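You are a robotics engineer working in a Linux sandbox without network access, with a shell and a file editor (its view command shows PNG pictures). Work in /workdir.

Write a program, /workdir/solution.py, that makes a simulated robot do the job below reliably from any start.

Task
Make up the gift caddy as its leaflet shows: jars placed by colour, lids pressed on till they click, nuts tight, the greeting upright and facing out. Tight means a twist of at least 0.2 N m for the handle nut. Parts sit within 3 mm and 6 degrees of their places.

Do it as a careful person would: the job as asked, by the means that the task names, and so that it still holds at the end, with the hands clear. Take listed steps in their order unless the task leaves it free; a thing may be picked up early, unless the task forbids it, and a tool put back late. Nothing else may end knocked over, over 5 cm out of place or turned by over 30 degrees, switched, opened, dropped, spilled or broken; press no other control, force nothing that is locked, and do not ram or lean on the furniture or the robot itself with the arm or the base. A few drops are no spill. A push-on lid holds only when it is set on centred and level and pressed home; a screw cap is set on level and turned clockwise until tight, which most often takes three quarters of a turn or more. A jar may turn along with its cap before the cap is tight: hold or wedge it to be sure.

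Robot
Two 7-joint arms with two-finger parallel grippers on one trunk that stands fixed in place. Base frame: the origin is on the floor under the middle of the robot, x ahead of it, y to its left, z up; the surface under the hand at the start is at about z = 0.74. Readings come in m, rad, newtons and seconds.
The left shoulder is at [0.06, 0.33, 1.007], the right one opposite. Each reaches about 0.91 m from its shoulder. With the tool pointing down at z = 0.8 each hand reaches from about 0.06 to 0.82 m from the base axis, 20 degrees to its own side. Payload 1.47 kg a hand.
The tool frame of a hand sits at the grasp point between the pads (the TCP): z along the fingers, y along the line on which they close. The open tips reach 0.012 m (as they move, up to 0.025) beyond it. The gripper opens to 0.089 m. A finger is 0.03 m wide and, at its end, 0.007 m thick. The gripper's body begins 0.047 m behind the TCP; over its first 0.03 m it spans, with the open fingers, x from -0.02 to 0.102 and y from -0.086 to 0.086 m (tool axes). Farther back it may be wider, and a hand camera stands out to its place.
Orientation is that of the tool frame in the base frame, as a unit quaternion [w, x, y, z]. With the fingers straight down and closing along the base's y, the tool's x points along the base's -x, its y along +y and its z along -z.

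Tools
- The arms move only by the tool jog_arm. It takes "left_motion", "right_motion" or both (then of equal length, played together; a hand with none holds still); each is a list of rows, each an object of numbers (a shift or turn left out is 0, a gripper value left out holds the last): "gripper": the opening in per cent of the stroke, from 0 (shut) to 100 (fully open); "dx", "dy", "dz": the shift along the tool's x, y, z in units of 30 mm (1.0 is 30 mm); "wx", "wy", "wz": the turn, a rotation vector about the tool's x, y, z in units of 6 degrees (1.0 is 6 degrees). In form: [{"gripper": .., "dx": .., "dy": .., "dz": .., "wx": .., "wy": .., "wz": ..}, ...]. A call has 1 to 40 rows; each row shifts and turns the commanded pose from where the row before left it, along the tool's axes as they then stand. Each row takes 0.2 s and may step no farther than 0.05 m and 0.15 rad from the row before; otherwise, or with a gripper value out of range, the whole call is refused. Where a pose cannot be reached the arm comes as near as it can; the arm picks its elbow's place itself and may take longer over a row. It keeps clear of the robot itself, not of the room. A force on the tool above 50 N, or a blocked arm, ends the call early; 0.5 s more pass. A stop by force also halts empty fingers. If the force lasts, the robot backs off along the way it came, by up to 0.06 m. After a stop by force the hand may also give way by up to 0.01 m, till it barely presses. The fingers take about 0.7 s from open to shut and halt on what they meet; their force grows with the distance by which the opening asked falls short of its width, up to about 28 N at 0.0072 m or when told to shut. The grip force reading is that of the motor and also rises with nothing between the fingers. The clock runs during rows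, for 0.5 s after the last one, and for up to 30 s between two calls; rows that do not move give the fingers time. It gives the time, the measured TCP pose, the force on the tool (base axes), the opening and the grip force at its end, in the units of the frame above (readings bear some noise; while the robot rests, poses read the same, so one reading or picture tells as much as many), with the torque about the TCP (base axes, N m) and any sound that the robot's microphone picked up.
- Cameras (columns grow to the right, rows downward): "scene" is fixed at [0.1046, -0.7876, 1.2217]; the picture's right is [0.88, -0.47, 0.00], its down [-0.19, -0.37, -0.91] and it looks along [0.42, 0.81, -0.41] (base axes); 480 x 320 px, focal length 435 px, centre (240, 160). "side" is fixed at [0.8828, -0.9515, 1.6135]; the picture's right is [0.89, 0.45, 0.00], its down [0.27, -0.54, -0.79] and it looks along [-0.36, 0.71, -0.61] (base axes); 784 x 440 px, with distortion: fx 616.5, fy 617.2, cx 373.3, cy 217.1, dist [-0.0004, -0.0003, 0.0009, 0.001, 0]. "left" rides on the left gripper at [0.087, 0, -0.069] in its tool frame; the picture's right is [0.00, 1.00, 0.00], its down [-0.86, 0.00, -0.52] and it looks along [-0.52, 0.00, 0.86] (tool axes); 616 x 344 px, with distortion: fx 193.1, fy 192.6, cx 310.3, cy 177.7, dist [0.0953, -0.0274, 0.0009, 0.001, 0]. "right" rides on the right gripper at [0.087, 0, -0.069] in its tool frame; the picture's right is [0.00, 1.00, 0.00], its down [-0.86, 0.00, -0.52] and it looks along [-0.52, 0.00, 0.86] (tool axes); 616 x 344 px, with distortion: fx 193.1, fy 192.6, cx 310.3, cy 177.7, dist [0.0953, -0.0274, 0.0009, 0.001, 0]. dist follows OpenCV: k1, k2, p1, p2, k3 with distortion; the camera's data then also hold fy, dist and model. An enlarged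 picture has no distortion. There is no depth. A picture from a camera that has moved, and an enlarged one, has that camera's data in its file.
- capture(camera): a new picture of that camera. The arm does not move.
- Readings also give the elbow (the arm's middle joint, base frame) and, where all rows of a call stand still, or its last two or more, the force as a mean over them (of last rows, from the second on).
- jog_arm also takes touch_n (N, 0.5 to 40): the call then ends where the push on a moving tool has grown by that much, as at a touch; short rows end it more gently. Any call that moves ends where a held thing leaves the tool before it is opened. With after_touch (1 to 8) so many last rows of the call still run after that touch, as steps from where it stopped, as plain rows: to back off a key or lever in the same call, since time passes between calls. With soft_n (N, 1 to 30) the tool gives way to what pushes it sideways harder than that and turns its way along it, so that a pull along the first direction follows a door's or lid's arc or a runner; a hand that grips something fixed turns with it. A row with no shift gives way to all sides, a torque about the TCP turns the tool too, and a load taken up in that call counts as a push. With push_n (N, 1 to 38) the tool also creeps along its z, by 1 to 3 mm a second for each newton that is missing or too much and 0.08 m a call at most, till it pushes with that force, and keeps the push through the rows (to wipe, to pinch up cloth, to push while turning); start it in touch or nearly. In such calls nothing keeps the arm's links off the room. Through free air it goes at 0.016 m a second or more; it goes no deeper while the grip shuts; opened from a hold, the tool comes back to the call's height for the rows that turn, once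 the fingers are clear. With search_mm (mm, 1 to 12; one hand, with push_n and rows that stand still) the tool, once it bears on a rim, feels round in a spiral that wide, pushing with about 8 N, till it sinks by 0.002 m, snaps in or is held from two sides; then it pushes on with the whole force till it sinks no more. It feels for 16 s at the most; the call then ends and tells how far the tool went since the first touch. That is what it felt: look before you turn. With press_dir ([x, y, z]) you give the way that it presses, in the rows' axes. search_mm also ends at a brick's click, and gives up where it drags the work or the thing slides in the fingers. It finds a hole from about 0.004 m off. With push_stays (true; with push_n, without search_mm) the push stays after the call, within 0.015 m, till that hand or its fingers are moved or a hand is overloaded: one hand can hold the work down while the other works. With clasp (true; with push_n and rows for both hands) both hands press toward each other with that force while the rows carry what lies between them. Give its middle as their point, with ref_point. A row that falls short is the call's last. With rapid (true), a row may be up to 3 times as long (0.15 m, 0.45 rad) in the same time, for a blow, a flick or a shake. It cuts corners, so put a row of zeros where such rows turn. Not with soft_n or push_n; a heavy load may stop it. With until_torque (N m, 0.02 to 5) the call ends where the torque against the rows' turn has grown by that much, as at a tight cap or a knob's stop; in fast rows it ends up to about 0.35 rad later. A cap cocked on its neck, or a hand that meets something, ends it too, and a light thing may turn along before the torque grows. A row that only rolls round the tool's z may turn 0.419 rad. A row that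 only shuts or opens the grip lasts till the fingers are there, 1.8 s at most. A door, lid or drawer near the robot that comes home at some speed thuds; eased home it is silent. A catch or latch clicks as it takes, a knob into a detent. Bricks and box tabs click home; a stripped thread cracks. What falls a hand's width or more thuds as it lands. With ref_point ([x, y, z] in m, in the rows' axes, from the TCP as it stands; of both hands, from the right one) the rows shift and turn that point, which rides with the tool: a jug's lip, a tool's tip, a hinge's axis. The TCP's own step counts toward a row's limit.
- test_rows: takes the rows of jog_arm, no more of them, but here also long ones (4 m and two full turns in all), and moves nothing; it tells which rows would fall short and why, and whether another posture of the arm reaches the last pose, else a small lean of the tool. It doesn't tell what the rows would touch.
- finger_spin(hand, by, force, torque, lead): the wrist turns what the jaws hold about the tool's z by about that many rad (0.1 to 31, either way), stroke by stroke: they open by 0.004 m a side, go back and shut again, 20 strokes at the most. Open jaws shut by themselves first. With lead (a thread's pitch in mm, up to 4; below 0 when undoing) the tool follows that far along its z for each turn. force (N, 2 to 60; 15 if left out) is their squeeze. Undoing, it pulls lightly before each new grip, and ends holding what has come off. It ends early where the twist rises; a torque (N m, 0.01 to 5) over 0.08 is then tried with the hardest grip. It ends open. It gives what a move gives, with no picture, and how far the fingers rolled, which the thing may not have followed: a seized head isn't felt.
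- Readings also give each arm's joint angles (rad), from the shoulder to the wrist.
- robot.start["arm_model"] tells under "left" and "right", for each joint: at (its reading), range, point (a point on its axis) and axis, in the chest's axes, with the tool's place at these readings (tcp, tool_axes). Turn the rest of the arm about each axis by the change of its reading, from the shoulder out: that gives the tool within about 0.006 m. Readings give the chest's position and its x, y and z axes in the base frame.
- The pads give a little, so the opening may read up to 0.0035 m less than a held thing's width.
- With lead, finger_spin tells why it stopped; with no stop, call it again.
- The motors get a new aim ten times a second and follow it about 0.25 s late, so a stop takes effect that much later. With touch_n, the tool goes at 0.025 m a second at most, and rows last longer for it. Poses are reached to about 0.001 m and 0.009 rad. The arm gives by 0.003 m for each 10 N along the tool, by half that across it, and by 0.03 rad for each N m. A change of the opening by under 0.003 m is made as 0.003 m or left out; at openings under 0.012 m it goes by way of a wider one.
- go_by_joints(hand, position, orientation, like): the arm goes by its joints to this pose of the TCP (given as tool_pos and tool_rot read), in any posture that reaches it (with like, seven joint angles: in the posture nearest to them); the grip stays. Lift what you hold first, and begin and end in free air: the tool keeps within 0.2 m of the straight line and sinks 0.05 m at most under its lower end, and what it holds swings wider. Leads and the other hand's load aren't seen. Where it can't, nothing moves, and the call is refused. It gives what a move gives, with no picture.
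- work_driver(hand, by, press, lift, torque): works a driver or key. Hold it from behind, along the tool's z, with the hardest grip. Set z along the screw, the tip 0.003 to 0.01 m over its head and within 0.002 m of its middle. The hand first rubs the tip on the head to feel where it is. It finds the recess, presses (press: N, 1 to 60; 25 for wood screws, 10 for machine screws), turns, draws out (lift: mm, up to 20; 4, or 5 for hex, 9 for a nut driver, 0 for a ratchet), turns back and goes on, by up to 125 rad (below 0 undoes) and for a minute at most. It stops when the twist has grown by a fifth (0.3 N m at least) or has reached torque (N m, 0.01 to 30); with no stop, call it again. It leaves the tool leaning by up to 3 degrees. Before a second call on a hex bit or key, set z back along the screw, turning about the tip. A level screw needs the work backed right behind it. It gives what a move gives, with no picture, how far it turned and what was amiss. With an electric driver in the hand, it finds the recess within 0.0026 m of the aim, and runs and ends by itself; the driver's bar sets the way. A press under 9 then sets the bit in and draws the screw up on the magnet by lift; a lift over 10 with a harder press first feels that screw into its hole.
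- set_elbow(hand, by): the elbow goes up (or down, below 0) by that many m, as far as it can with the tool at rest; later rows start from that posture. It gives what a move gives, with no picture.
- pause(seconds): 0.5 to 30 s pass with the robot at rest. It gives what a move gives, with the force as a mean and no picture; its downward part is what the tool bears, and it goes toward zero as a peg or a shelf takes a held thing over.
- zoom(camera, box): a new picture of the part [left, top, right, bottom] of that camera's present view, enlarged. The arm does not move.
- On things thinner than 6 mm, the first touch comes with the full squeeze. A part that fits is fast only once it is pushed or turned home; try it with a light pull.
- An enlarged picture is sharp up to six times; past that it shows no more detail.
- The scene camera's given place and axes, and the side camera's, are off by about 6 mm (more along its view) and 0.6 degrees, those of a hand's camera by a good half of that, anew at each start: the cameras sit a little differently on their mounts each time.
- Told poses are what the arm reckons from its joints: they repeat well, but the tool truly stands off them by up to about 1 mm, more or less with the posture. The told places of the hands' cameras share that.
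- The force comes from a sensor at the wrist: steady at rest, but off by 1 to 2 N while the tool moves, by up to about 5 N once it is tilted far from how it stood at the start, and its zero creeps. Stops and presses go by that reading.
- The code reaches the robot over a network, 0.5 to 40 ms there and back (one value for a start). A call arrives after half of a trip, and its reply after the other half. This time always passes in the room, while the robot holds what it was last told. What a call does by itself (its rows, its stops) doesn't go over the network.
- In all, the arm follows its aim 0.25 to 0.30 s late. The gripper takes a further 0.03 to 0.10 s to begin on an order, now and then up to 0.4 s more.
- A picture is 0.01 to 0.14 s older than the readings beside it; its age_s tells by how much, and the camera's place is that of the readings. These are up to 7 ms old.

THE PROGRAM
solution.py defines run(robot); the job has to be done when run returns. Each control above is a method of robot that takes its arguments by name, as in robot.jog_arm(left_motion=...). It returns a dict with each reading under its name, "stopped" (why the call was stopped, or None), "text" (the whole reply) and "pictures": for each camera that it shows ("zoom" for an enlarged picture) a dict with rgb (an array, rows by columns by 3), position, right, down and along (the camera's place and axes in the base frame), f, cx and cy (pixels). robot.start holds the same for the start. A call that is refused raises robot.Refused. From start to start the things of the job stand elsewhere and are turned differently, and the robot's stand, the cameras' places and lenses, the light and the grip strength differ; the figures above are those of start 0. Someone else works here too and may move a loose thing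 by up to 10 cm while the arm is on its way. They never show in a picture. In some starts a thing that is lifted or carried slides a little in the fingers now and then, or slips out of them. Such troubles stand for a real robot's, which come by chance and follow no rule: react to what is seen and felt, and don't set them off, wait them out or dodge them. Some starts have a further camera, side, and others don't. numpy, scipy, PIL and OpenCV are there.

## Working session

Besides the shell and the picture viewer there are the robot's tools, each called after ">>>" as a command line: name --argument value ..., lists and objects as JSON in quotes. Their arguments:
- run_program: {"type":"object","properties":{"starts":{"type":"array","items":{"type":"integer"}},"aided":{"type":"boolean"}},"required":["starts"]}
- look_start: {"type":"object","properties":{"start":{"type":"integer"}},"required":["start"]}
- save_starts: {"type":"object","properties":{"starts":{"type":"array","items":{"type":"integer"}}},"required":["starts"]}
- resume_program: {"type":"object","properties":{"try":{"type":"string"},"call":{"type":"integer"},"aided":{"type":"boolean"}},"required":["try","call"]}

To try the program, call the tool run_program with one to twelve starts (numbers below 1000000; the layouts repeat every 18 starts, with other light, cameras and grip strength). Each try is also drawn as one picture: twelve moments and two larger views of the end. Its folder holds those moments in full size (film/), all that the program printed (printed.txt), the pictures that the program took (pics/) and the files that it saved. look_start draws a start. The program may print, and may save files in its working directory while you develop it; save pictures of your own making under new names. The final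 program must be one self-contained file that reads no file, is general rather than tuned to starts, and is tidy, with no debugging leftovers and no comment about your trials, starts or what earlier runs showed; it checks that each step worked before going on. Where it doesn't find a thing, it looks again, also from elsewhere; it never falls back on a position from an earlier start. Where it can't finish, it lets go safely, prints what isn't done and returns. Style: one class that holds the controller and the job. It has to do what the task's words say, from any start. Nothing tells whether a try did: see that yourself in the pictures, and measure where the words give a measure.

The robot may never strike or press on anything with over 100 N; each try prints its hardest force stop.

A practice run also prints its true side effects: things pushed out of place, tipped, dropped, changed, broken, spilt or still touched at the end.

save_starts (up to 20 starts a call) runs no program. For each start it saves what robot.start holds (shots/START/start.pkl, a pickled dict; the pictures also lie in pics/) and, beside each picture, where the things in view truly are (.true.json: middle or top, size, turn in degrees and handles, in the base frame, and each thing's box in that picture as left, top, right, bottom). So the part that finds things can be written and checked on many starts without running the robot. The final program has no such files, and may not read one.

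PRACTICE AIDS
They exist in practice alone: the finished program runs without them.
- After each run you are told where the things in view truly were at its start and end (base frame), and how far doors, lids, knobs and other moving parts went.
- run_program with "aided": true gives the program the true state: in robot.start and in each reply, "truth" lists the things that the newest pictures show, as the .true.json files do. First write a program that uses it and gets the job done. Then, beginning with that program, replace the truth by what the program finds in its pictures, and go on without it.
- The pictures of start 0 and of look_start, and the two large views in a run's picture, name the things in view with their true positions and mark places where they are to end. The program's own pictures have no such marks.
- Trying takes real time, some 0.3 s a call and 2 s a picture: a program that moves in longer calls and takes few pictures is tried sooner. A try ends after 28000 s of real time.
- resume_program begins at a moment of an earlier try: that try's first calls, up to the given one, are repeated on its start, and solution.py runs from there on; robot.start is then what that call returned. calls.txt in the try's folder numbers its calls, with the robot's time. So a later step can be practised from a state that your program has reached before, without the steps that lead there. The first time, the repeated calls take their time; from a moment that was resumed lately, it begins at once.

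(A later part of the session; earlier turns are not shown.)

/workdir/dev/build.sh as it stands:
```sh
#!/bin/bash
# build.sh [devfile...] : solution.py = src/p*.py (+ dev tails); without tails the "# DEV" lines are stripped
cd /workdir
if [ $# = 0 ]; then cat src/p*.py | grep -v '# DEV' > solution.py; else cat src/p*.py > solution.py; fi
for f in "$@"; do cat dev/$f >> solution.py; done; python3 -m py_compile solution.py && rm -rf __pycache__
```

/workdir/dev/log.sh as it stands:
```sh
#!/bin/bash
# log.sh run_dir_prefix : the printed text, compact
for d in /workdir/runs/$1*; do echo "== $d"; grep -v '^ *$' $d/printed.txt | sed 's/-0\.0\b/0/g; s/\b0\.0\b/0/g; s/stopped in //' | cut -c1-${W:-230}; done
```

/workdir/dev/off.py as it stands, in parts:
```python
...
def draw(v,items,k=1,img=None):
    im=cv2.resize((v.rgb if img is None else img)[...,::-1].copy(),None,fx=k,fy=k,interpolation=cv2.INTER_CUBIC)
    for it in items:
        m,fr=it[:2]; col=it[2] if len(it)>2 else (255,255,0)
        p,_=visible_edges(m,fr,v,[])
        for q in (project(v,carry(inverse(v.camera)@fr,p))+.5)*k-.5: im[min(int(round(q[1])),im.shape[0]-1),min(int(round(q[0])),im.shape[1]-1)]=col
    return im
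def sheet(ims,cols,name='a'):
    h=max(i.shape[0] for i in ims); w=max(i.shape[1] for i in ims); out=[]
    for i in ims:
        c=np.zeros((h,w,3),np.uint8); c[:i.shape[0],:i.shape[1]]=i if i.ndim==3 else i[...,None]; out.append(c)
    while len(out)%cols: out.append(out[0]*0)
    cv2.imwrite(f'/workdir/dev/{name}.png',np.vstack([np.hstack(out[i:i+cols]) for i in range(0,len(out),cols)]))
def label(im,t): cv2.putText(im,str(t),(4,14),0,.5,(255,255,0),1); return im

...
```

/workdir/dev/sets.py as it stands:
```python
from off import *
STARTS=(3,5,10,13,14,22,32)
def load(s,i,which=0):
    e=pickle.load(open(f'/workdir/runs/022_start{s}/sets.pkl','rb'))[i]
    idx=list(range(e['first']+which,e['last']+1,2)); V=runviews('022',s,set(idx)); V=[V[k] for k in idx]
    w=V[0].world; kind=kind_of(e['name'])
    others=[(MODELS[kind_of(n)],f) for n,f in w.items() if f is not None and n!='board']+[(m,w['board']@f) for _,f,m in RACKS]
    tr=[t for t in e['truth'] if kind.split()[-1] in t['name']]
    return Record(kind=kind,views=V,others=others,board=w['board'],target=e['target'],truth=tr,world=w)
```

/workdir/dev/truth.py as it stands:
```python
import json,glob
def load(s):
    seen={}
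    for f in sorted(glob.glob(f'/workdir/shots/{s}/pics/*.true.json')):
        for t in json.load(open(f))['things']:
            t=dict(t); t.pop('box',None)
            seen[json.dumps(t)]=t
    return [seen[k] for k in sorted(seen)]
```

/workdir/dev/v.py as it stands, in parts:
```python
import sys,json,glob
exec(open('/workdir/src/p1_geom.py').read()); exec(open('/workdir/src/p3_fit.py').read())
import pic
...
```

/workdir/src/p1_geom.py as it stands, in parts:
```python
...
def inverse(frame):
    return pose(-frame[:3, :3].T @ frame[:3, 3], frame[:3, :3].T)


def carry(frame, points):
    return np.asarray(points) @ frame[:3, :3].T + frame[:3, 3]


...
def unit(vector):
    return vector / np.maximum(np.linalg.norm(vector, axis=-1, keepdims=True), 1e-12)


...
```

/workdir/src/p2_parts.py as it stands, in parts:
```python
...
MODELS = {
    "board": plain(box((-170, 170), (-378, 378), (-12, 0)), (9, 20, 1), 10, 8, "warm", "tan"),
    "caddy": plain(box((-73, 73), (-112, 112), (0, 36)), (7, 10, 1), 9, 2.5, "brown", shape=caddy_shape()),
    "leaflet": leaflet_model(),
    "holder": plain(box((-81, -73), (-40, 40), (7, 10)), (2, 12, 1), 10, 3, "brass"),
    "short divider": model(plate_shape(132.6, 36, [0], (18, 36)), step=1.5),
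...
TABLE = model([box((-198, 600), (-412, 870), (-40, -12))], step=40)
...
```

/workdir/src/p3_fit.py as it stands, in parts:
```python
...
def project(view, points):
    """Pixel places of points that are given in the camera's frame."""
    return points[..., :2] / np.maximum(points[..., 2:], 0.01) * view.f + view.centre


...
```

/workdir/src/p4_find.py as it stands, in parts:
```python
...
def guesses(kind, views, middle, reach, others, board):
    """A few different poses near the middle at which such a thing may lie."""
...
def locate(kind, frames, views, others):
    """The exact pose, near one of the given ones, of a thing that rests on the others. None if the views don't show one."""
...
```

```bash
cd /workdir/dev && cat > t2.py <<'E'
from sets import *
import off
off.print=lambda *a,**k: print(*a,**k) if a[0]=='READ' else None
ims=[]
for s in STARTS:
  for i in (4,):
    d=load(s,i); m=MODELS[d.kind]; oth=d.others+[(MODELS['board'],d.board),(TABLE,d.board)]
    f=locate(d.kind,guesses(d.kind,d.views,d.target,.15,oth,d.board),d.views,oth); c=carry(f,m.middle)
    v=max(d.views,key=lambda v:abs(unit(v.camera[:3,3]-c)@f[:3,0])); K=3
    im=draw(v,[(m,f)],K)
    for p in carry(f,[(-.002,0,.041),(-.002,.003,.041)]): cv2.circle(im,tuple((K*project(v,carry(inverse(v.camera),p))).round().astype(int).tolist()),3,(255,0,0),-1)
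    ims.append(label(cv2.getRectSubPix(im,(300,300),tuple(map(float,K*project(v,carry(inverse(v.camera),c))))),f'{s} face {unit(v.camera[:3,3]-c)@-f[:3,0]:.1f}')); print(s)
sheet(ims,4)
E
python3 t2.py
```

```text
READ [-2.5 -3.3  2.   2.1] 3
READ [ 1.4  1.2 -1.7 -0.9] 5
READ [ 2.4  2.3 -3.1 -3.1] 10
READ [-5.3 -5.   3.7  3.7] 13
READ [-2.  -0.8  0.5  0.6] 14
READ [-1.8 -1.1  1.2  0.9] 22
READ [ 1.2  1.  -3.  -1.5] 32
```

View /workdir/dev/a.png

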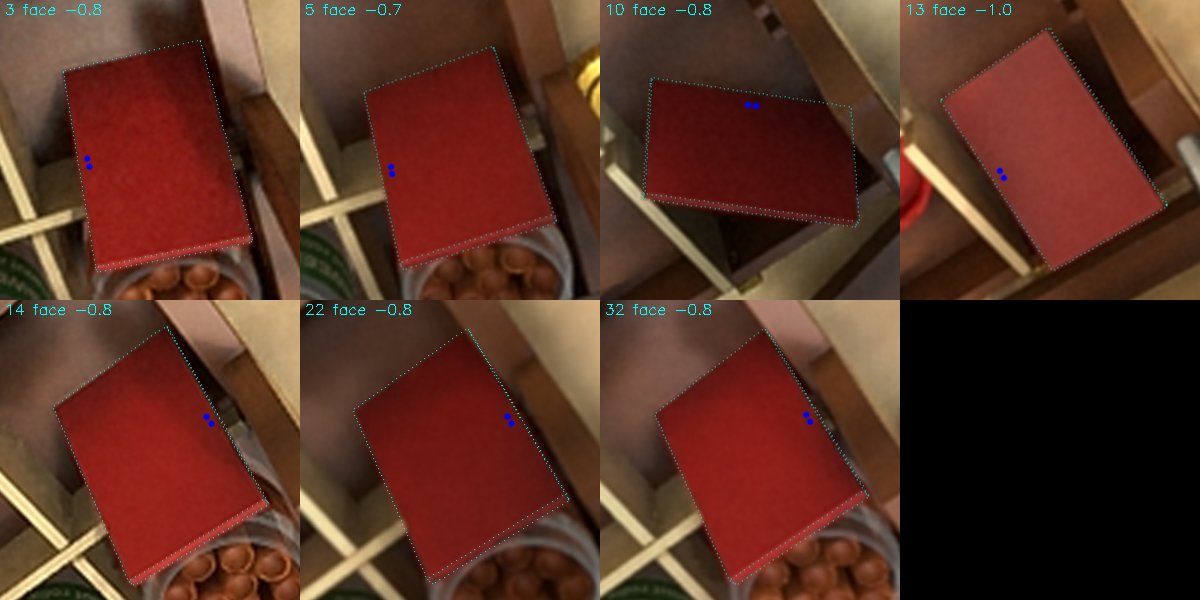

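```bash
cd /workdir && dev/build.sh tail.py
```

```text
(no output)
```

>>> run_program --starts '[2,4,8,13,18,22]'

```text
start 2: the program ran to its end; ended at 181 s after 90 calls; force stops 0; side effects: caddy cross0 is still touched; picture: runs/023_start2/film.png
truly, at the start (base frame, m): gift caddy middle [0.52, 0.12, 0.825], turned -90.0 degrees; long divider middle [0.62, -0.14, 0.77], turned -90.0 degrees; short divider middle [0.555, -0.12, 0.77], turned -90.0 degrees; short divider middle [0.49, -0.12, 0.77], turned -90.0 degrees; plain roll jar middle [0.541, 0.352, 0.782], turned -78.0 degrees; plain roll jar middle [0.605, 0.565, 0.765], turned 174.0 degrees; seaweed roll jar middle [0.623, 0.283, 0.782], turned -90.0 degrees; seaweed roll jar middle [0.538, 0.435, 0.782], turned 22.0 degrees; chilli roll jar middle [0.538, 0.283, 0.782], turned -90.0 degrees; chilli roll jar middle [0.623, 0.369, 0.782], turned -90.0 degrees; carrying bar middle [0.34, 0.103, 0.758], turned 80.0 degrees; greeting plaque middle [0.415, -0.08, 0.774], turned -90.0 degrees; handle nut middle [0.359, -0.094, 0.759], turned 5.0 degrees; handle nut middle [0.314, -0.177, 0.75], turned 28.0 degrees; jar lid middle [0.368, 0.369, 0.759], turned -90.0 degrees; jar lid middle [0.454, 0.497, 0.759], turned -126.0 degrees
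truly, at the end (base frame, m): gift caddy middle [0.52, 0.12, 0.825], turned -90.0 degrees; long divider middle [0.62, -0.14, 0.77], turned -90.0 degrees; short divider middle [0.525, 0.154, 0.824], turned 180.0 degrees; short divider middle [0.49, -0.12, 0.77], turned -90.0 degrees; plain roll jar middle [0.541, 0.352, 0.782], turned -78.0 degrees; plain roll jar middle [0.605, 0.565, 0.765], turned 174.0 degrees; seaweed roll jar middle [0.623, 0.283, 0.782], turned -90.0 degrees; seaweed roll jar middle [0.538, 0.435, 0.782], turned 22.0 degrees; chilli roll jar middle [0.538, 0.283, 0.782], turned -90.0 degrees; chilli roll jar middle [0.623, 0.369, 0.782], turned -90.0 degrees; carrying bar middle [0.34, 0.103, 0.758], turned 80.0 degrees; greeting plaque middle [0.415, -0.08, 0.774], turned -90.0 degrees; handle nut middle [0.359, -0.094, 0.759], turned 5.0 degrees; handle nut middle [0.314, -0.177, 0.75], turned 28.0 degrees; jar lid middle [0.368, 0.369, 0.759], turned -90.0 degrees; jar lid middle [0.454, 0.497, 0.759], turned -126.0 degrees

start 4: the program ran to its end; ended at 251 s after 122 calls; force stops 0; side effects: caddy cross0 is still touched; picture: runs/023_start4/film.png
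truly, at the start (base frame, m): gift caddy middle [0.52, 0.02, 0.825], turned -90.0 degrees; long divider middle [0.62, -0.24, 0.77], turned -90.0 degrees; short divider middle [0.555, -0.22, 0.77], turned -90.0 degrees; short divider middle [0.49, -0.22, 0.77], turned -90.0 degrees; plain roll jar middle [0.538, 0.269, 0.782], turned -90.0 degrees; plain roll jar middle [0.623, 0.355, 0.782], turned -90.0 degrees; seaweed roll jar middle [0.623, 0.183, 0.782], turned -90.0 degrees; seaweed roll jar middle [0.553, 0.345, 0.782], turned -173.0 degrees; chilli roll jar middle [0.538, 0.183, 0.782], turned -90.0 degrees; chilli roll jar middle [0.623, 0.269, 0.782], turned -90.0 degrees; carrying bar middle [0.313, -0.034, 0.752], turned -90.0 degrees; greeting plaque middle [0.415, -0.18, 0.774], turned -90.0 degrees; handle nut middle [0.368, -0.255, 0.759], turned 111.0 degrees; handle nut middle [0.345, -0.32, 0.759], turned 125.0 degrees; jar lid middle [0.368, 0.269, 0.759], turned -90.0 degrees; jar lid middle [0.453, 0.355, 0.759], turned -90.0 degrees
truly, at the end (base frame, m): gift caddy middle [0.52, 0.02, 0.825], turned -90.0 degrees; long divider middle [0.62, -0.24, 0.77], turned -90.0 degrees; short divider middle [0.525, 0.054, 0.824], turned 180.0 degrees; short divider middle [0.49, -0.22, 0.77], turned -90.0 degrees; plain roll jar middle [0.538, 0.269, 0.782], turned -90.0 degrees; plain roll jar middle [0.623, 0.355, 0.782], turned -90.0 degrees; seaweed roll jar middle [0.623, 0.183, 0.782], turned -90.0 degrees; seaweed roll jar middle [0.553, 0.345, 0.782], turned -173.0 degrees; chilli roll jar middle [0.538, 0.183, 0.782], turned -90.0 degrees; chilli roll jar middle [0.623, 0.269, 0.782], turned -90.0 degrees; carrying bar middle [0.313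, -0.034, 0.752], turned -90.0 degrees; greeting plaque middle [0.415, -0.18, 0.774], turned -90.0 degrees; handle nut middle [0.368, -0.255, 0.759], turned 111.0 degrees; handle nut middle [0.345, -0.32, 0.759], turned 125.0 degrees; jar lid middle [0.368, 0.269, 0.759], turned -90.0 degrees; jar lid middle [0.453, 0.355, 0.759], turned -90.0 degrees

start 8: the program ran to its end; ended at 174 s after 86 calls; force stops 0; side effects: caddy cross0 is still touched; picture: runs/023_start8/film.png
truly, at the start (base frame, m): gift caddy middle [0.57, 0.02, 0.825], turned -90.0 degrees; long divider middle [0.67, -0.24, 0.77], turned -90.0 degrees; short divider middle [0.605, -0.22, 0.77], turned -90.0 degrees; short divider middle [0.54, -0.22, 0.77], turned -90.0 degrees; plain roll jar middle [0.588, 0.269, 0.782], turned -90.0 degrees; plain roll jar middle [0.675, 0.397, 0.782], turned 113.0 degrees; seaweed roll jar middle [0.673, 0.183, 0.782], turned -90.0 degrees; seaweed roll jar middle [0.588, 0.355, 0.782], turned -90.0 degrees; chilli roll jar middle [0.588, 0.183, 0.782], turned -90.0 degrees; chilli roll jar middle [0.673, 0.269, 0.782], turned -90.0 degrees; carrying bar middle [0.425, 0.02, 0.758], turned -90.0 degrees; greeting plaque middle [0.465, -0.18, 0.774], turned -90.0 degrees; handle nut middle [0.418, -0.261, 0.759], turned 95.0 degrees; handle nut middle [0.388, -0.371, 0.75], turned -16.0 degrees; jar lid middle [0.405, 0.252, 0.759], turned 5.0 degrees; jar lid middle [0.522, 0.406, 0.757], turned 93.0 degrees
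truly, at the end (base frame, m): gift caddy middle [0.57, 0.02, 0.825], turned -90.0 degrees; long divider middle [0.67, -0.24, 0.77], turned -90.0 degrees; short divider middle [0.574, 0.053, 0.824], turned 180.0 degrees; short divider middle [0.54, -0.22, 0.77], turned -90.0 degrees; plain roll jar middle [0.588, 0.269, 0.782], turned -90.0 degrees; plain roll jar middle [0.675, 0.397, 0.782], turned 113.0 degrees; seaweed roll jar middle [0.673, 0.183, 0.782], turned -90.0 degrees; seaweed roll jar middle [0.588, 0.355, 0.782], turned -90.0 degrees; chilli roll jar middle [0.588, 0.183, 0.782], turned -90.0 degrees; chilli roll jar middle [0.673, 0.269, 0.782], turned -90.0 degrees; carrying bar middle [0.425, 0.02, 0.758], turned -90.0 degrees; greeting plaque middle [0.465, -0.18, 0.774], turned -90.0 degrees; handle nut middle [0.418, -0.261, 0.759], turned 95.0 degrees; handle nut middle [0.388, -0.371, 0.75], turned -16.0 degrees; jar lid middle [0.405, 0.252, 0.759], turned 5.0 degrees; jar lid middle [0.522, 0.406, 0.757], turned 93.0 degrees

start 13: the program ran to its end; ended at 177 s after 89 calls; force stops 0; side effects: caddy cross0 is still touched; picture: runs/023_start13/film.png
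truly, at the start (base frame, m): gift caddy middle [0.62, 0.02, 0.825], turned -90.0 degrees; long divider middle [0.72, -0.24, 0.77], turned -90.0 degrees; short divider middle [0.655, -0.22, 0.77], turned -90.0 degrees; short divider middle [0.59, -0.22, 0.77], turned -90.0 degrees; plain roll jar middle [0.638, 0.269, 0.782], turned -90.0 degrees; plain roll jar middle [0.761, 0.465, 0.766], turned -5.0 degrees; seaweed roll jar middle [0.723, 0.183, 0.782], turned -90.0 degrees; seaweed roll jar middle [0.638, 0.355, 0.782], turned -90.0 degrees; chilli roll jar middle [0.638, 0.183, 0.782], turned -90.0 degrees; chilli roll jar middle [0.761, 0.316, 0.782], turned -1.0 degrees; carrying bar middle [0.508, 0.009, 0.758], turned -91.0 degrees; greeting plaque middle [0.515, -0.18, 0.774], turned -90.0 degrees; handle nut middle [0.522, -0.271, 0.759], turned 81.0 degrees; handle nut middle [0.526, -0.332, 0.759], turned -123.0 degrees; jar lid middle [0.468, 0.269, 0.759], turned -90.0 degrees; jar lid middle [0.553, 0.355, 0.759], turned -90.0 degrees
truly, at the end (base frame, m): gift caddy middle [0.62, 0.02, 0.825], turned -90.0 degrees; long divider middle [0.72, -0.24, 0.77], turned -90.0 degrees; short divider middle [0.624, 0.054, 0.824], turned 180.0 degrees; short divider middle [0.59, -0.22, 0.77], turned -90.0 degrees; plain roll jar middle [0.638, 0.269, 0.782], turned -90.0 degrees; plain roll jar middle [0.761, 0.465, 0.766], turned -5.0 degrees; seaweed roll jar middle [0.723, 0.183, 0.782], turned -90.0 degrees; seaweed roll jar middle [0.638, 0.355, 0.782], turned -90.0 degrees; chilli roll jar middle [0.638, 0.183, 0.782], turned -90.0 degrees; chilli roll jar middle [0.761, 0.316, 0.782], turned -1.0 degrees; carrying bar middle [0.508, 0.009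, 0.758], turned -91.0 degrees; greeting plaque middle [0.515, -0.18, 0.774], turned -90.0 degrees; handle nut middle [0.522, -0.271, 0.759], turned 81.0 degrees; handle nut middle [0.526, -0.332, 0.759], turned -123.0 degrees; jar lid middle [0.468, 0.269, 0.759], turned -90.0 degrees; jar lid middle [0.553, 0.355, 0.759], turned -90.0 degrees

start 18: the program ran to its end; ended at 170 s after 83 calls; force stops 0; side effects: caddy cross0 is still touched; picture: runs/023_start18/film.png
truly, at the start (base frame, m): gift caddy middle [0.52, 0.02, 0.825], turned -90.0 degrees; long divider middle [0.62, -0.24, 0.77], turned -90.0 degrees; short divider middle [0.555, -0.22, 0.77], turned -90.0 degrees; short divider middle [0.49, -0.22, 0.77], turned -90.0 degrees; plain roll jar middle [0.538, 0.269, 0.782], turned -90.0 degrees; plain roll jar middle [0.733, 0.359, 0.765], turned -95.0 degrees; seaweed roll jar middle [0.623, 0.183, 0.782], turned -90.0 degrees; seaweed roll jar middle [0.538, 0.355, 0.782], turned -90.0 degrees; chilli roll jar middle [0.542, 0.195, 0.782], turned 23.0 degrees; chilli roll jar middle [0.64, 0.278, 0.782], turned -62.0 degrees; carrying bar middle [0.375, 0.02, 0.758], turned -90.0 degrees; greeting plaque middle [0.415, -0.18, 0.774], turned -90.0 degrees; handle nut middle [0.345, -0.208, 0.759], turned 56.0 degrees; handle nut middle [0.338, -0.298, 0.759], turned -81.0 degrees; jar lid middle [0.368, 0.269, 0.759], turned -90.0 degrees; jar lid middle [0.453, 0.355, 0.759], turned -90.0 degrees
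truly, at the end (base frame, m): gift caddy middle [0.52, 0.02, 0.825], turned -90.0 degrees; long divider middle [0.62, -0.24, 0.77], turned -90.0 degrees; short divider middle [0.525, 0.054, 0.82], turned -180.0 degrees; short divider middle [0.49, -0.22, 0.77], turned -90.0 degrees; plain roll jar middle [0.538, 0.269, 0.782], turned -90.0 degrees; plain roll jar middle [0.733, 0.359, 0.765], turned -95.0 degrees; seaweed roll jar middle [0.623, 0.183, 0.782], turned -90.0 degrees; seaweed roll jar middle [0.538, 0.355, 0.782], turned -90.0 degrees; chilli roll jar middle [0.542, 0.195, 0.782], turned 23.0 degrees; chilli roll jar middle [0.64, 0.278, 0.782], turned -62.0 degrees; carrying bar middle [0.375, 0.02, 0.758], turned -90.0 degrees; greeting plaque middle [0.415, -0.18, 0.774], turned -90.0 degrees; handle nut middle [0.345, -0.208, 0.759], turned 56.0 degrees; handle nut middle [0.338, -0.298, 0.759], turned -81.0 degrees; jar lid middle [0.368, 0.269, 0.759], turned -90.0 degrees; jar lid middle [0.453, 0.355, 0.759], turned -90.0 degrees

start 22: the program ran to its end; ended at 180 s after 88 calls; force stops 0; side effects: caddy cross0 is still touched; picture: runs/023_start22/film.png
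truly, at the start (base frame, m): gift caddy middle [0.52, 0.02, 0.825], turned -90.0 degrees; long divider middle [0.62, -0.24, 0.77], turned -90.0 degrees; short divider middle [0.555, -0.22, 0.77], turned -90.0 degrees; short divider middle [0.49, -0.22, 0.77], turned -90.0 degrees; plain roll jar middle [0.538, 0.269, 0.782], turned -90.0 degrees; plain roll jar middle [0.623, 0.355, 0.782], turned -90.0 degrees; seaweed roll jar middle [0.623, 0.183, 0.782], turned -90.0 degrees; seaweed roll jar middle [0.553, 0.345, 0.782], turned -173.0 degrees; chilli roll jar middle [0.538, 0.183, 0.782], turned -90.0 degrees; chilli roll jar middle [0.623, 0.269, 0.782], turned -90.0 degrees; carrying bar middle [0.313, -0.034, 0.752], turned -90.0 degrees; greeting plaque middle [0.415, -0.18, 0.774], turned -90.0 degrees; handle nut middle [0.368, -0.255, 0.759], turned 111.0 degrees; handle nut middle [0.345, -0.32, 0.759], turned 125.0 degrees; jar lid middle [0.368, 0.269, 0.759], turned -90.0 degrees; jar lid middle [0.453, 0.355, 0.759], turned -90.0 degrees
truly, at the end (base frame, m): gift caddy middle [0.52, 0.02, 0.825], turned -90.0 degrees; long divider middle [0.62, -0.24, 0.77], turned -90.0 degrees; short divider middle [0.525, 0.054, 0.821], turned -180.0 degrees; short divider middle [0.49, -0.22, 0.77], turned -90.0 degrees; plain roll jar middle [0.538, 0.269, 0.782], turned -90.0 degrees; plain roll jar middle [0.623, 0.355, 0.782], turned -90.0 degrees; seaweed roll jar middle [0.623, 0.183, 0.782], turned -90.0 degrees; seaweed roll jar middle [0.553, 0.345, 0.782], turned -173.0 degrees; chilli roll jar middle [0.538, 0.183, 0.782], turned -90.0 degrees; chilli roll jar middle [0.623, 0.269, 0.782], turned -90.0 degrees; carrying bar middle [0.313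, -0.034, 0.752], turned -90.0 degrees; greeting plaque middle [0.415, -0.18, 0.774], turned -90.0 degrees; handle nut middle [0.368, -0.255, 0.759], turned 111.0 degrees; handle nut middle [0.345, -0.32, 0.759], turned 125.0 degrees; jar lid middle [0.368, 0.269, 0.759], turned -90.0 degrees; jar lid middle [0.453, 0.355, 0.759], turned -90.0 degrees
```

```bash
cd /workdir && dev/log.sh 023_start4; dev/log.sh 023_start8 | tail -12
```

```text
== /workdir/runs/023_start4
[1] [2] [3] [4] [5] [6] [7] CAL left 0.8881939014855356 0.24657554401080448 0
[8] [9] [10] [11] [12] CAL right 0.809432146294514 0.2122848137657337 0
[13] [14] [15] [16] READ [ 2.3 -2.4] CK 70 PLAN 137.1 short divider 1 right 180 0.2
[17] CONFIRM short divider 1 0.95 [-0.1 0.9 0 0 0 -0.1]
[18] CONFIRM short divider 1 0.87 [-0.2 0.1 0 0 0 0]
GRIP right short divider 1 4.0 [-0.5 -0.1 0.8 0.2 -0.1 0]
CK 81 LEG 168.7 right place
Setback: the short divider slipped out
[19] [20] [21] [22] [23] [24] CONFIRM short divider 0 0.84 [-0.6 0.5 0 0 0 -0.1]
CONFIRM long divider 2 0.88 [-0.1 0.1 0 0 0 0]
  LOC short divider 0.87 1 1.3 1645 [ 555.6 -220.4  768.8] 0 False
  LOC short divider 0.83 1 1.2 1588 [ 555.6 -220.5  768.9] 180 False
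  LOC short divider 0.52 1 0.8 1821 [ 544.  -379.2  743.5] 101 False
  LOC short divider 0.52 1 0.8 1884 [ 564.3 -379.3  743.4] 79 False
  LOC short divider 0.53 1 0.8 1833 [ 564.3 -379.3  743.4] 101 False
  LOC short divider 0.52 1 0.8 1882 [ 564.3 -379.3  743.4] 79 False
  LOC short divider 0.53 1 0.8 1833 [ 564.3 -379.3  743.4] 101 False
  LOC short divider 0.52 1 0.8 1882 [ 564.3 -379.3  743.4] 79 False
  LOC short divider 0.52 1 0.9 1819 [ 544.1 -379.2  743.5] 101 False
  LOC short divider 0.52 1 0.8 1882 [ 564.3 -379.3  743.4] 79 False
FOUND short divider 1 (array([ 556., -220.,  769.]), 0)
CK 100 [25] [26] [27] [28]   LOC short divider 0.92 1 1.2 1096 [ 555.6 -220.5  769.5] 0 False
  LOC short divider 0.87 1 1.2 1060 [ 555.6 -220.5  769.7] 180 False
STUDY short divider 1 [-0.2 0 0.7 0.1 0.4 0]
CK 109 PLAN 230.2 short divider 1 right 180 0.9
[29] CONFIRM short divider 1 0.97 [0 0.1 0 0 0 0]
[30] CONFIRM short divider 1 0.91 [0 0.6 0 0 0 0]
GRIP right short divider 1 4.0 [-0.4 0.3 -0.1 0 0 -0.3]
CK 116 LEG 245.1 right place
[31] [32] TRACK 0.83 [0.4 0.1 0.1 0 0 0.1] [33] [34] ALIGN 0.8 0.1 -0.2 -0.1]                 ~~~~~~~~~~~^^^^^^^^^^^^^^^^^^
  File "solution.py", line 2165, in insert
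    while self.sight(hand, thing, place):
          ~~~~~~~~~~^^^^^^^^^^^^^^^^^^^^
  File "solution.py", line 1829, in sight
    slid = self.measure_load(hand, [views[0], watched])
  File "solution.py", line 1807, in measure_load
    in_hand, found = fit_load(thing.model, tool, thing.in_hand, views, others)
                     ~~~~~~~~^^^^^^^^^^^^^^^^^^^^^^^^^^^^^^^^^^^^^^^^^^^^^^^^^
  File "solution.py", line 772, in fit_load
    frame, found = fits[fits[1][1] > fits[0][1] + 0.06]
                   ~~~~^^^^^^^^^^^^^^^^^^^^^^^^^^^^^^^^
TypeError: list indices must be integers or slices, not numpy.bool
END 251.1 190 {'jog_arm': (72, 134), 'go_by_joints': (16, 11), 'zoom': (34, 16)}
........................................
          ~~~~~~~~~~^^^^^^^^^^^^^^^^^^^^
  File "solution.py", line 1829, in sight
    slid = self.measure_load(hand, [views[0], watched])
  File "solution.py", line 1807, in measure_load
    in_hand, found = fit_load(thing.model, tool, thing.in_hand, views, others)
                     ~~~~~~~~^^^^^^^^^^^^^^^^^^^^^^^^^^^^^^^^^^^^^^^^^^^^^^^^^
  File "solution.py", line 772, in fit_load
    frame, found = fits[fits[1][1] > fits[0][1] + 0.06]
                   ~~~~^^^^^^^^^^^^^^^^^^^^^^^^^^^^^^^^
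TypeError: list indices must be integers or slices, not numpy.bool
END 173.9 127 {'jog_arm': (51, 90), 'go_by_joints': (13, 9), 'zoom': (22, 12)}
........................................
```

```bash
cd /workdir && python3 - <<'E'
s=open('src/p3_fit.py').read()
s=s.replace("frame, found = fits[fits[1][1] > fits[0][1] + 0.06]","frame, found = fits[int(fits[1][1] > fits[0][1] + 0.06)]")
open('src/p3_fit.py','w').write(s)
E
dev/build.sh tail.py
```

```text
(no output)
```

>>> run_program --starts '[8,18]'

```text
start 8: the program ran to its end; ended at 1963 s after 977 calls; force stops 0; side effects: none; picture: runs/024_start8/film.png
truly, at the start (base frame, m): gift caddy middle [0.57, 0.02, 0.825], turned -90.0 degrees; long divider middle [0.67, -0.24, 0.77], turned -90.0 degrees; short divider middle [0.605, -0.22, 0.77], turned -90.0 degrees; short divider middle [0.54, -0.22, 0.77], turned -90.0 degrees; plain roll jar middle [0.588, 0.269, 0.782], turned -90.0 degrees; plain roll jar middle [0.675, 0.397, 0.782], turned 113.0 degrees; seaweed roll jar middle [0.673, 0.183, 0.782], turned -90.0 degrees; seaweed roll jar middle [0.588, 0.355, 0.782], turned -90.0 degrees; chilli roll jar middle [0.588, 0.183, 0.782], turned -90.0 degrees; chilli roll jar middle [0.673, 0.269, 0.782], turned -90.0 degrees; carrying bar middle [0.425, 0.02, 0.758], turned -90.0 degrees; greeting plaque middle [0.465, -0.18, 0.774], turned -90.0 degrees; handle nut middle [0.418, -0.261, 0.759], turned 95.0 degrees; handle nut middle [0.388, -0.371, 0.75], turned -16.0 degrees; jar lid middle [0.405, 0.252, 0.759], turned 5.0 degrees; jar lid middle [0.522, 0.406, 0.757], turned 93.0 degrees
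truly, at the end (base frame, m): gift caddy middle [0.558, -0.205, 0.833], turned -119.0 degrees; long divider middle [0.563, -0.208, 0.786], turned -119.0 degrees; short divider middle [0.58, -0.178, 0.786], turned 151.0 degrees; short divider middle [0.546, -0.237, 0.786], turned 151.0 degrees; plain roll jar middle [0.564, -0.136, 0.798], turned -66.0 degrees; plain roll jar middle [0.63, -0.167, 0.798], turned 13.0 degrees; seaweed roll jar middle [0.538, -0.195, 0.798], turned -138.0 degrees; seaweed roll jar middle [0.599, -0.224, 0.798], turned -95.0 degrees; chilli roll jar middle [0.502, -0.256, 0.798], turned -63.0 degrees; chilli roll jar middle [0.56, -0.287, 0.798], turned -77.0 degrees; carrying bar middle [0.562, -0.208, 0.891], turned -120.0 degrees; greeting plaque middle [0.467, -0.181, 0.774], turned -90.0 degrees; handle nut middle [0.615, -0.114, 0.904], turned 138.0 degrees; handle nut middle [0.51, -0.301, 0.904], turned 123.0 degrees; jar lid middle [0.599, -0.224, 0.825], turned 33.0 degrees; jar lid middle [0.502, -0.256, 0.825], turned -59.0 degrees

start 18: the program ran to its end; ended at 1599 s after 757 calls; force stops 0; side effects: none; picture: runs/024_start18/film.png
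truly, at the start (base frame, m): gift caddy middle [0.52, 0.02, 0.825], turned -90.0 degrees; long divider middle [0.62, -0.24, 0.77], turned -90.0 degrees; short divider middle [0.555, -0.22, 0.77], turned -90.0 degrees; short divider middle [0.49, -0.22, 0.77], turned -90.0 degrees; plain roll jar middle [0.538, 0.269, 0.782], turned -90.0 degrees; plain roll jar middle [0.733, 0.359, 0.765], turned -95.0 degrees; seaweed roll jar middle [0.623, 0.183, 0.782], turned -90.0 degrees; seaweed roll jar middle [0.538, 0.355, 0.782], turned -90.0 degrees; chilli roll jar middle [0.542, 0.195, 0.782], turned 23.0 degrees; chilli roll jar middle [0.64, 0.278, 0.782], turned -62.0 degrees; carrying bar middle [0.375, 0.02, 0.758], turned -90.0 degrees; greeting plaque middle [0.415, -0.18, 0.774], turned -90.0 degrees; handle nut middle [0.345, -0.208, 0.759], turned 56.0 degrees; handle nut middle [0.338, -0.298, 0.759], turned -81.0 degrees; jar lid middle [0.368, 0.269, 0.759], turned -90.0 degrees; jar lid middle [0.453, 0.355, 0.759], turned -90.0 degrees
truly, at the end (base frame, m): gift caddy middle [0.521, 0.021, 0.825], turned -91.0 degrees; long divider middle [0.526, 0.021, 0.778], turned -91.0 degrees; short divider middle [0.527, 0.054, 0.778], turned 179.0 degrees; short divider middle [0.526, -0.013, 0.778], turned 179.0 degrees; plain roll jar middle [0.493, 0.089, 0.79], turned -41.0 degrees; plain roll jar middle [0.562, 0.089, 0.79], turned -129.0 degrees; seaweed roll jar middle [0.492, 0.019, 0.79], turned -118.0 degrees; seaweed roll jar middle [0.56, 0.02, 0.79], turned -147.0 degrees; chilli roll jar middle [0.492, -0.047, 0.79], turned 51.0 degrees; chilli roll jar middle [0.559, -0.048, 0.79], turned -42.0 degrees; carrying bar middle [0.526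, 0.021, 0.883], turned -91.0 degrees; greeting plaque middle [0.45, 0.023, 0.782], turned -91.0 degrees; handle nut middle [0.528, 0.128, 0.896], turned 115.0 degrees; handle nut middle [0.523, -0.087, 0.896], turned -164.0 degrees; jar lid middle [0.56, 0.02, 0.817], turned -130.0 degrees; jar lid middle [0.492, -0.047, 0.817], turned -140.0 degrees
```

```bash
cd /workdir && cat > dev/brief.sh <<'E'
#!/bin/bash
# brief.sh prefix : only the main events
for d in /workdir/runs/$1*; do echo "== $d"; python3 - $d/printed.txt <<'P'
import re,sys
out=''
for l in open(sys.argv[1]):
    for m in re.finditer(r'CK (\d+) PLAN ([\d.]+) (.*? \d+) (l|r)\w+ (\d+)|LEG [\d.]+ \w+ (handover|rest)|(Setback: .*)|DONE (\D+\d+) \[ *([\d.]+) +([\d.]+) *\]|(Not in place.*)|(END [\d.]+ \d+)|(CENTRE .*True)|(FOUND .*)|(STUDY)|(Traceback|Error.*)|(LOWER stopped.*?\[\S+ \S+ (?:[4-9]|\d\d)\.)',l):
        g=m.groups()
        if g[0]: out+=f" #{g[0]}:{g[2].replace(' divider','').replace(' jar','').replace(' ','')}{g[3]}{'' if g[4]=='180' else g[4]}"
        elif g[5]: out+='>'+g[5][:4]
        elif g[6]: out+='\n  '+g[6][:110]+'\n  '
        elif g[7]: out+=f"={g[8]}/{g[9]}"
        elif g[12]: out+=' CENTRE'
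        elif g[13]: out+=' '+re.sub(r'array|[(),.]','',g[13])
        elif g[14]: out+=' S'
        elif g[16]: out+=' BUMP'
        else: out+='\n'+m.group(0)
print(out)
P
done
E
chmod +x dev/brief.sh; dev/brief.sh 024
```

```text
== /workdir/runs/024_start18
 #68:short1r=1.2/0.4 #92:short0r=0.8/0.6 #120:long2r167=0.4/0.7 S S #174:orange8l=0.6/1. #198:green6l=0.2/1.4 #219:yellow3l=0.5/0.1 #240:orange7l=0.1/0.8 #261:green5l=0.8/0.8 #282:yellow4l75>hand=1.3/1. #340:lid9l=0./1.4 #368:lid10l=0./0. #395:lid11l CENTRE=0./0.8 #442:lid14l=0./0. #481:lid13l=0./0.3 #510:lid12l=0./1.3 #538:bar15r=0.1/0.3 S S #586:nut17r BUMP=0.5/0.1 #612:nut16r170>rest S #647:nut16l BUMP=0.7/0.3 S #696:plaque18r168 S=1.5/2.1
Not in place: nothing
END 1598.7 1661
== /workdir/runs/024_start8
 #71:short1r=1./0.4 #97:short0r=0.7/0.6 #119:long2r167=0.8/1.2 S #163:orange7l=1.1/0.8 #184:green6l=1./1.4 #205:yellow3l #226:yellow3r
  Setback: the yellow jar is not where it was
  =1.1/1.3 #254:orange8l=1.3/1.1 #279:green5l=0.4/1.3 #300:yellow4l170=0.9/1.9 S S #351:lid9l=0./0.9 #380:lid13l=0./0.9 #408:lid10l CENTRE=0./1.2 #458:lid14l=0./3. #489:lid11l=0./0. #520:lid12l
  Setback: the lid slipped out
   FOUND lid 12 [586 394 759] 0 S #572:lid12l=0./2.4 #606:bar15r=0.7/0.7 S #645:nut16r BUMP=1.6/1.8 #670:nut17r
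  Setback: the caddy is not where it was
   BUMP #736:nut17r
  Setback: the caddy is not where it was
  
  Setback: the nut slipped out
   FOUND nut 17 False FOUND plaque 18 [ 467 -181  778] 5 S
  Setback: the nut is not where it was
   FOUND nut 17 False S
  Setback: the nut is not where it was
   FOUND nut 17 False S
  Setback: the nut is not where it was
   FOUND nut 17 False S
  Setback: the nut is not where it was
   FOUND nut 17 False
  Setback: the caddy was not found
  
Not in place: 1 x nut, 1 x plaque
END 1963.3 1966
```

View /workdir/runs/024_start8/film.png

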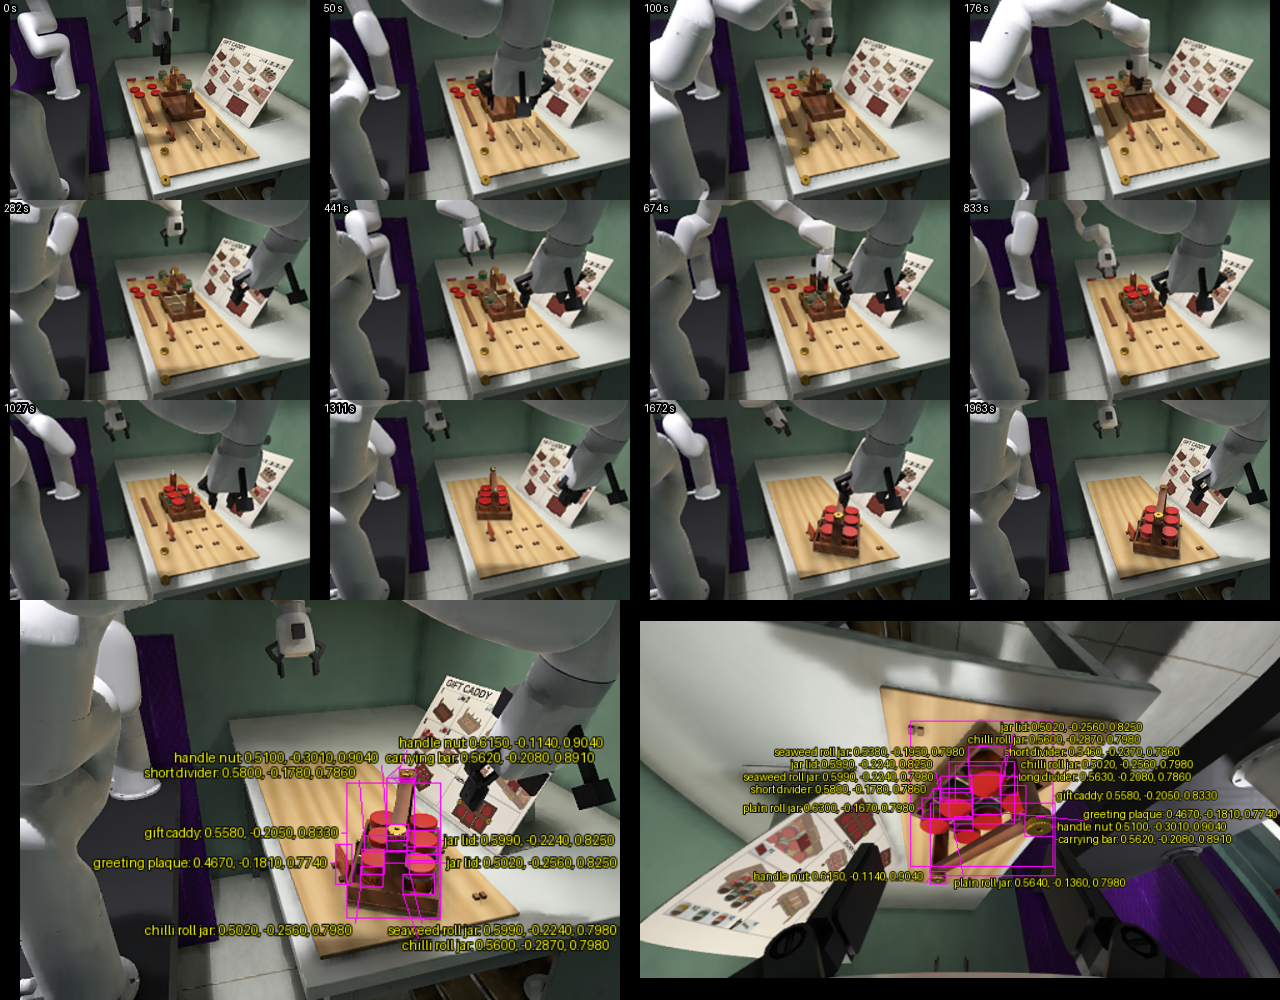

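```bash
cd /workdir && W=260 dev/log.sh 024_start8 | sed -n '/DONE bar/,/CK 7[6-9]/p' | grep -v LOC | cut -c1-260 | head -60
```

```text
CK 634 DONE bar 15 [0.7 0.7] [0.4 -0.1 0.4 -0.1 0.4 0.1]
STUDY nut 17 [-2.3 -1.2 -2.1 -2.2 0.3 0.2]
CK 645 PLAN 1084.3 nut 16 right 180 1.5
[238] CONFIRM nut 16 0.72 [0.1 -1.0 0 0 0 0]
[239] CONFIRM nut 16 0.74 [0.1 1.9 0 0 0 0]
GRIP right nut 16 27.8 [-0.6 0.2 -0.3 0.2 0 0.2]
CK 653 LEG 1104.6 right place
[240] [241] TRACK 0.82 [0 -0.7 -0.1 0 0 0] [242] [243] ALIGN 0.85 0.3 -0.2 -0.1] HELD 0.77 [-0.7 0.2 0.4 -0.1 1.4 0] ARRIVE [-0.3 -0.3 0.2 0.1 -0.2 0.1] LOWER row 10  [-0.6 -0.1 5.7 0.1 -0.2 0.1] [1.0, 0.1, -0.5]
SPIN [-1.2 2.0 -1.2 - None 19.373 0.0414
SPIN [-1.9 4.2 -4.2 - None 15.708 0.0407
SPIN [-3.4 5.4 -3.7 - the twist at the wrist rose to the torque asked for 2.321 0.0407
[244] [245] TRACK 0.24 [-0.4 -1.8 0 0 0 0] [246] [247] ALIGN 0.35  0 0 0] CONFIRM nut 16 0.77 [3.5 -4.0 1.8 0 0 0]
CK 670 DONE nut 16 [1.6 1.8] [0.1 1.6 1.8 0 0 0]
CK 670 PLAN 1271.0 nut 17 right 180 2.2
[248] CONFIRM nut 17 0.87 [-1.9 0.9 0 0 0 -0.2]
[249] CONFIRM nut 17 0.65 [0.6 1.5 0 0 0 2.0]
GRIP right nut 17 27.4 [0.3 -0.5 0.1 -0.1 -0.1 0.2]
CK 678 LEG 1290.0 right place
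[250] [251] TRACK 0.06 [0.3 -0.8 0 0 0 -0.2] Setback: the caddy is not where it was
[252] [253] [254] [255] [256] [257] TRACK 0.16 [-0.5 0.2 0.1 0 0 0.6] [258] [259] [260] MOVED [np.float64(0.91), np.float64(0.59), np.float64(0.59), np.float64(0.49)]
CK 715 LEG 1357.1 right place
[261] [262] TRACK 0.76 [1.3 0.9 -0.1 0 0 -0.2] [263] [264] ALIGN 0.87 0.3 -0.2 -0.1] HELD 0.76 [0.5 0.1 0.2 0 3.4 0] ARRIVE [-0.1 0 -0.5 0.2 0 -0.1] LOWER row 7 ( [0.1 0.5 7.1 0.2 0 -0.1] [0.7, -0.2, -0.5]
SPIN [-4.1 -2.5 2.4 - None 19.199 0.0407
SPIN [-4.3 -3.8 -1.1  None 15.708 0.0407
SPIN [-3.4 -3.4 -2.2  the twist at the wrist rose to the torque asked for 2.321 0.0411
[265] [266] TRACK 0.61 [-0.3 3.8 0 0 0 -0.2] [267] [268] ALIGN 0.74  0.4 -0.1 0.2] CONFIRM nut 17 0.65 [-0.8 0 -1.3 0 0 0]
CK 736 PLAN 1533.5 nut 17 right 180 2.0
[269] CONFIRM nut 17 0.72 [1.2 -0.9 0 0 0 0]
[270] CONFIRM nut 17 0.76 [0 0.1 0 0 0 0]
GRIP right nut 17 27.8 [-0.3 -0.2 0.7 -0.1 0 -0.2]
CK 744 LEG 1550.3 right place
[271] [272] TRACK 0.23 [-0.2 0.2 0.2 0 0 0.1] Setback: the caddy is not where it was
Setback: the nut slipped out
[273] [274] [275] [276] [277] [278] CONFIRM plaque 18 0.45 [0.3 1.5 0 0 0 0.1]
FOUND nut 17 False
READ [ 0.7  0.6 -0.8 -0.8] FOUND plaque 18 (array([ 467., -181.,  778.]), 5)
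```

```bash
cd /workdir && W=260 dev/log.sh 024_start18 | sed -n '/DONE bar/,$p' | grep -v "LOC\|CONFIRM\|GRIP" | cut -c1-300 | head -50
```

```text
CK 565 DONE bar 15 [0.1 0.3] [-0.1 -0.1 0 0.1 0.4 0]
STUDY nut 16 [-0.3 0.2 0 0 0 0]
STUDY nut 17 [-0.3 -0.5 0 0 0 0]
CK 586 PLAN 985.2 nut 17 right 180 0.8
CK 595 LEG 1006.4 right place
[219] [220] TRACK 0.79 [-0.1 -0.4 0.1 0 0 0.1] [221] [222] ALIGN 0.82 0.2 0 -0.2] HELD 0.78 [-0.4 0.1 0.3 -0.1 1.3 0] ARRIVE [0 -0.4 0.4 -0.2 0 0.1] LOWER row 9 ( [0 0.1 5.9 0 0 0.1] [0.9, 0.6, 0.2]
SPIN [0.4 -0.5 3.4 -2 None 19.548 0.0409
SPIN [0.7 1.3 -0.3 -1 None 15.533 0.0409
SPIN [0.8 -0.5 -0.3 - the twist at the wrist rose to the torque asked for 2.321 0.0409
CK 612 DONE nut 17 [0.5 0.1] [0.3 -0.3 -0.1 0 0 0.4]
CK 612 PLAN 1167.2 nut 16 right 170 1.4
CK 620 LEG 1185.8 right rest
[229] [230] HELD 0.68 [0.2 0.1 -1.4 0 -1.1 0] ARRIVE [0.3 0.1 0.5 -0.1 0.1 -0.1] LOWER row 13  [0.6 0.5 1.3 -0.3 0.2 -0.1] [0.6, 0.3, -0.1]
STUDY nut 16 [-0.2 0 0 0 0 0]
CK 647 PLAN 1236.1 nut 16 left 180 0.8
CK 656 LEG 1257.3 left place
[237] [238] TRACK 0.85 [0 0.6 -0.2 0 0 0.1] [239] [240] ALIGN 0.75 -0.2 -0.1 0] HELD 0.67 [0.1 0 0.1 0.1 0.1 0] ARRIVE [0.4 0.5 -0.1 -0.3 -0.1 -0.1] LOWER row 9 ( [-0.2 -0.3 6.3 -0.1 0.1 -0.1] [0.9, -1.0, 0.9]
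SPIN [-0.6 0.6 3.9 0. None 17.802 0.0415
SPIN [-1.7 0.7 2.6 -1 None 15.882 0.0415
SPIN [-1.1 0.1 1.7 -0 the twist at the wrist rose to the torque asked for 4.067 0.0409
CK 672 DONE nut 16 [0.7 0.3] [-0.6 -0.2 0.3 0 0 0.6]
READ [19.4 10.9 -7.4 -7.3] STUDY plaque 18 [0.2 0.7 -0.4 0.2 -0.3 0.4]
CK 696 PLAN 1474.3 plaque 18 right 168 2.8
CK 710 LEG 1508.2 right place
[252] [253] TRACK 0.74 [0 0 -0.5 0 0 -0.3] [254] [255] ALIGN 0.83  0.2 0 -0.1] HELD 0.9 [-0.9 0.2 0.3 -0.1 0.2 -0.2] READ [0.1 0.  0.  0. ] [256] [257] TRACK 0.68 [-0.2 0.3 0.1 0 0 0.1] [258] [259] ALIGN 0.85  0.2 0.1 -0.1] HELD 0.91 [-0.3 0 0 0.1 -0.4 0.1] RE
READ [18.8 10.7 -7.  -7.2] STUDY plaque 18 [1.0 0.4 -1.9 0.1 -1.4 -0.2]
CK 752 DONE plaque 18 [1.5 2.1] [1.4 0.1 -1.9 0.1 -1.4 -0.2]
Not in place: nothing
END 1598.7 1661 {'jog_arm': (415, 952), 'go_by_joints': (72, 51), 'zoom': (264, 118), 'finger_spin': (6, 454)}
........................................
```

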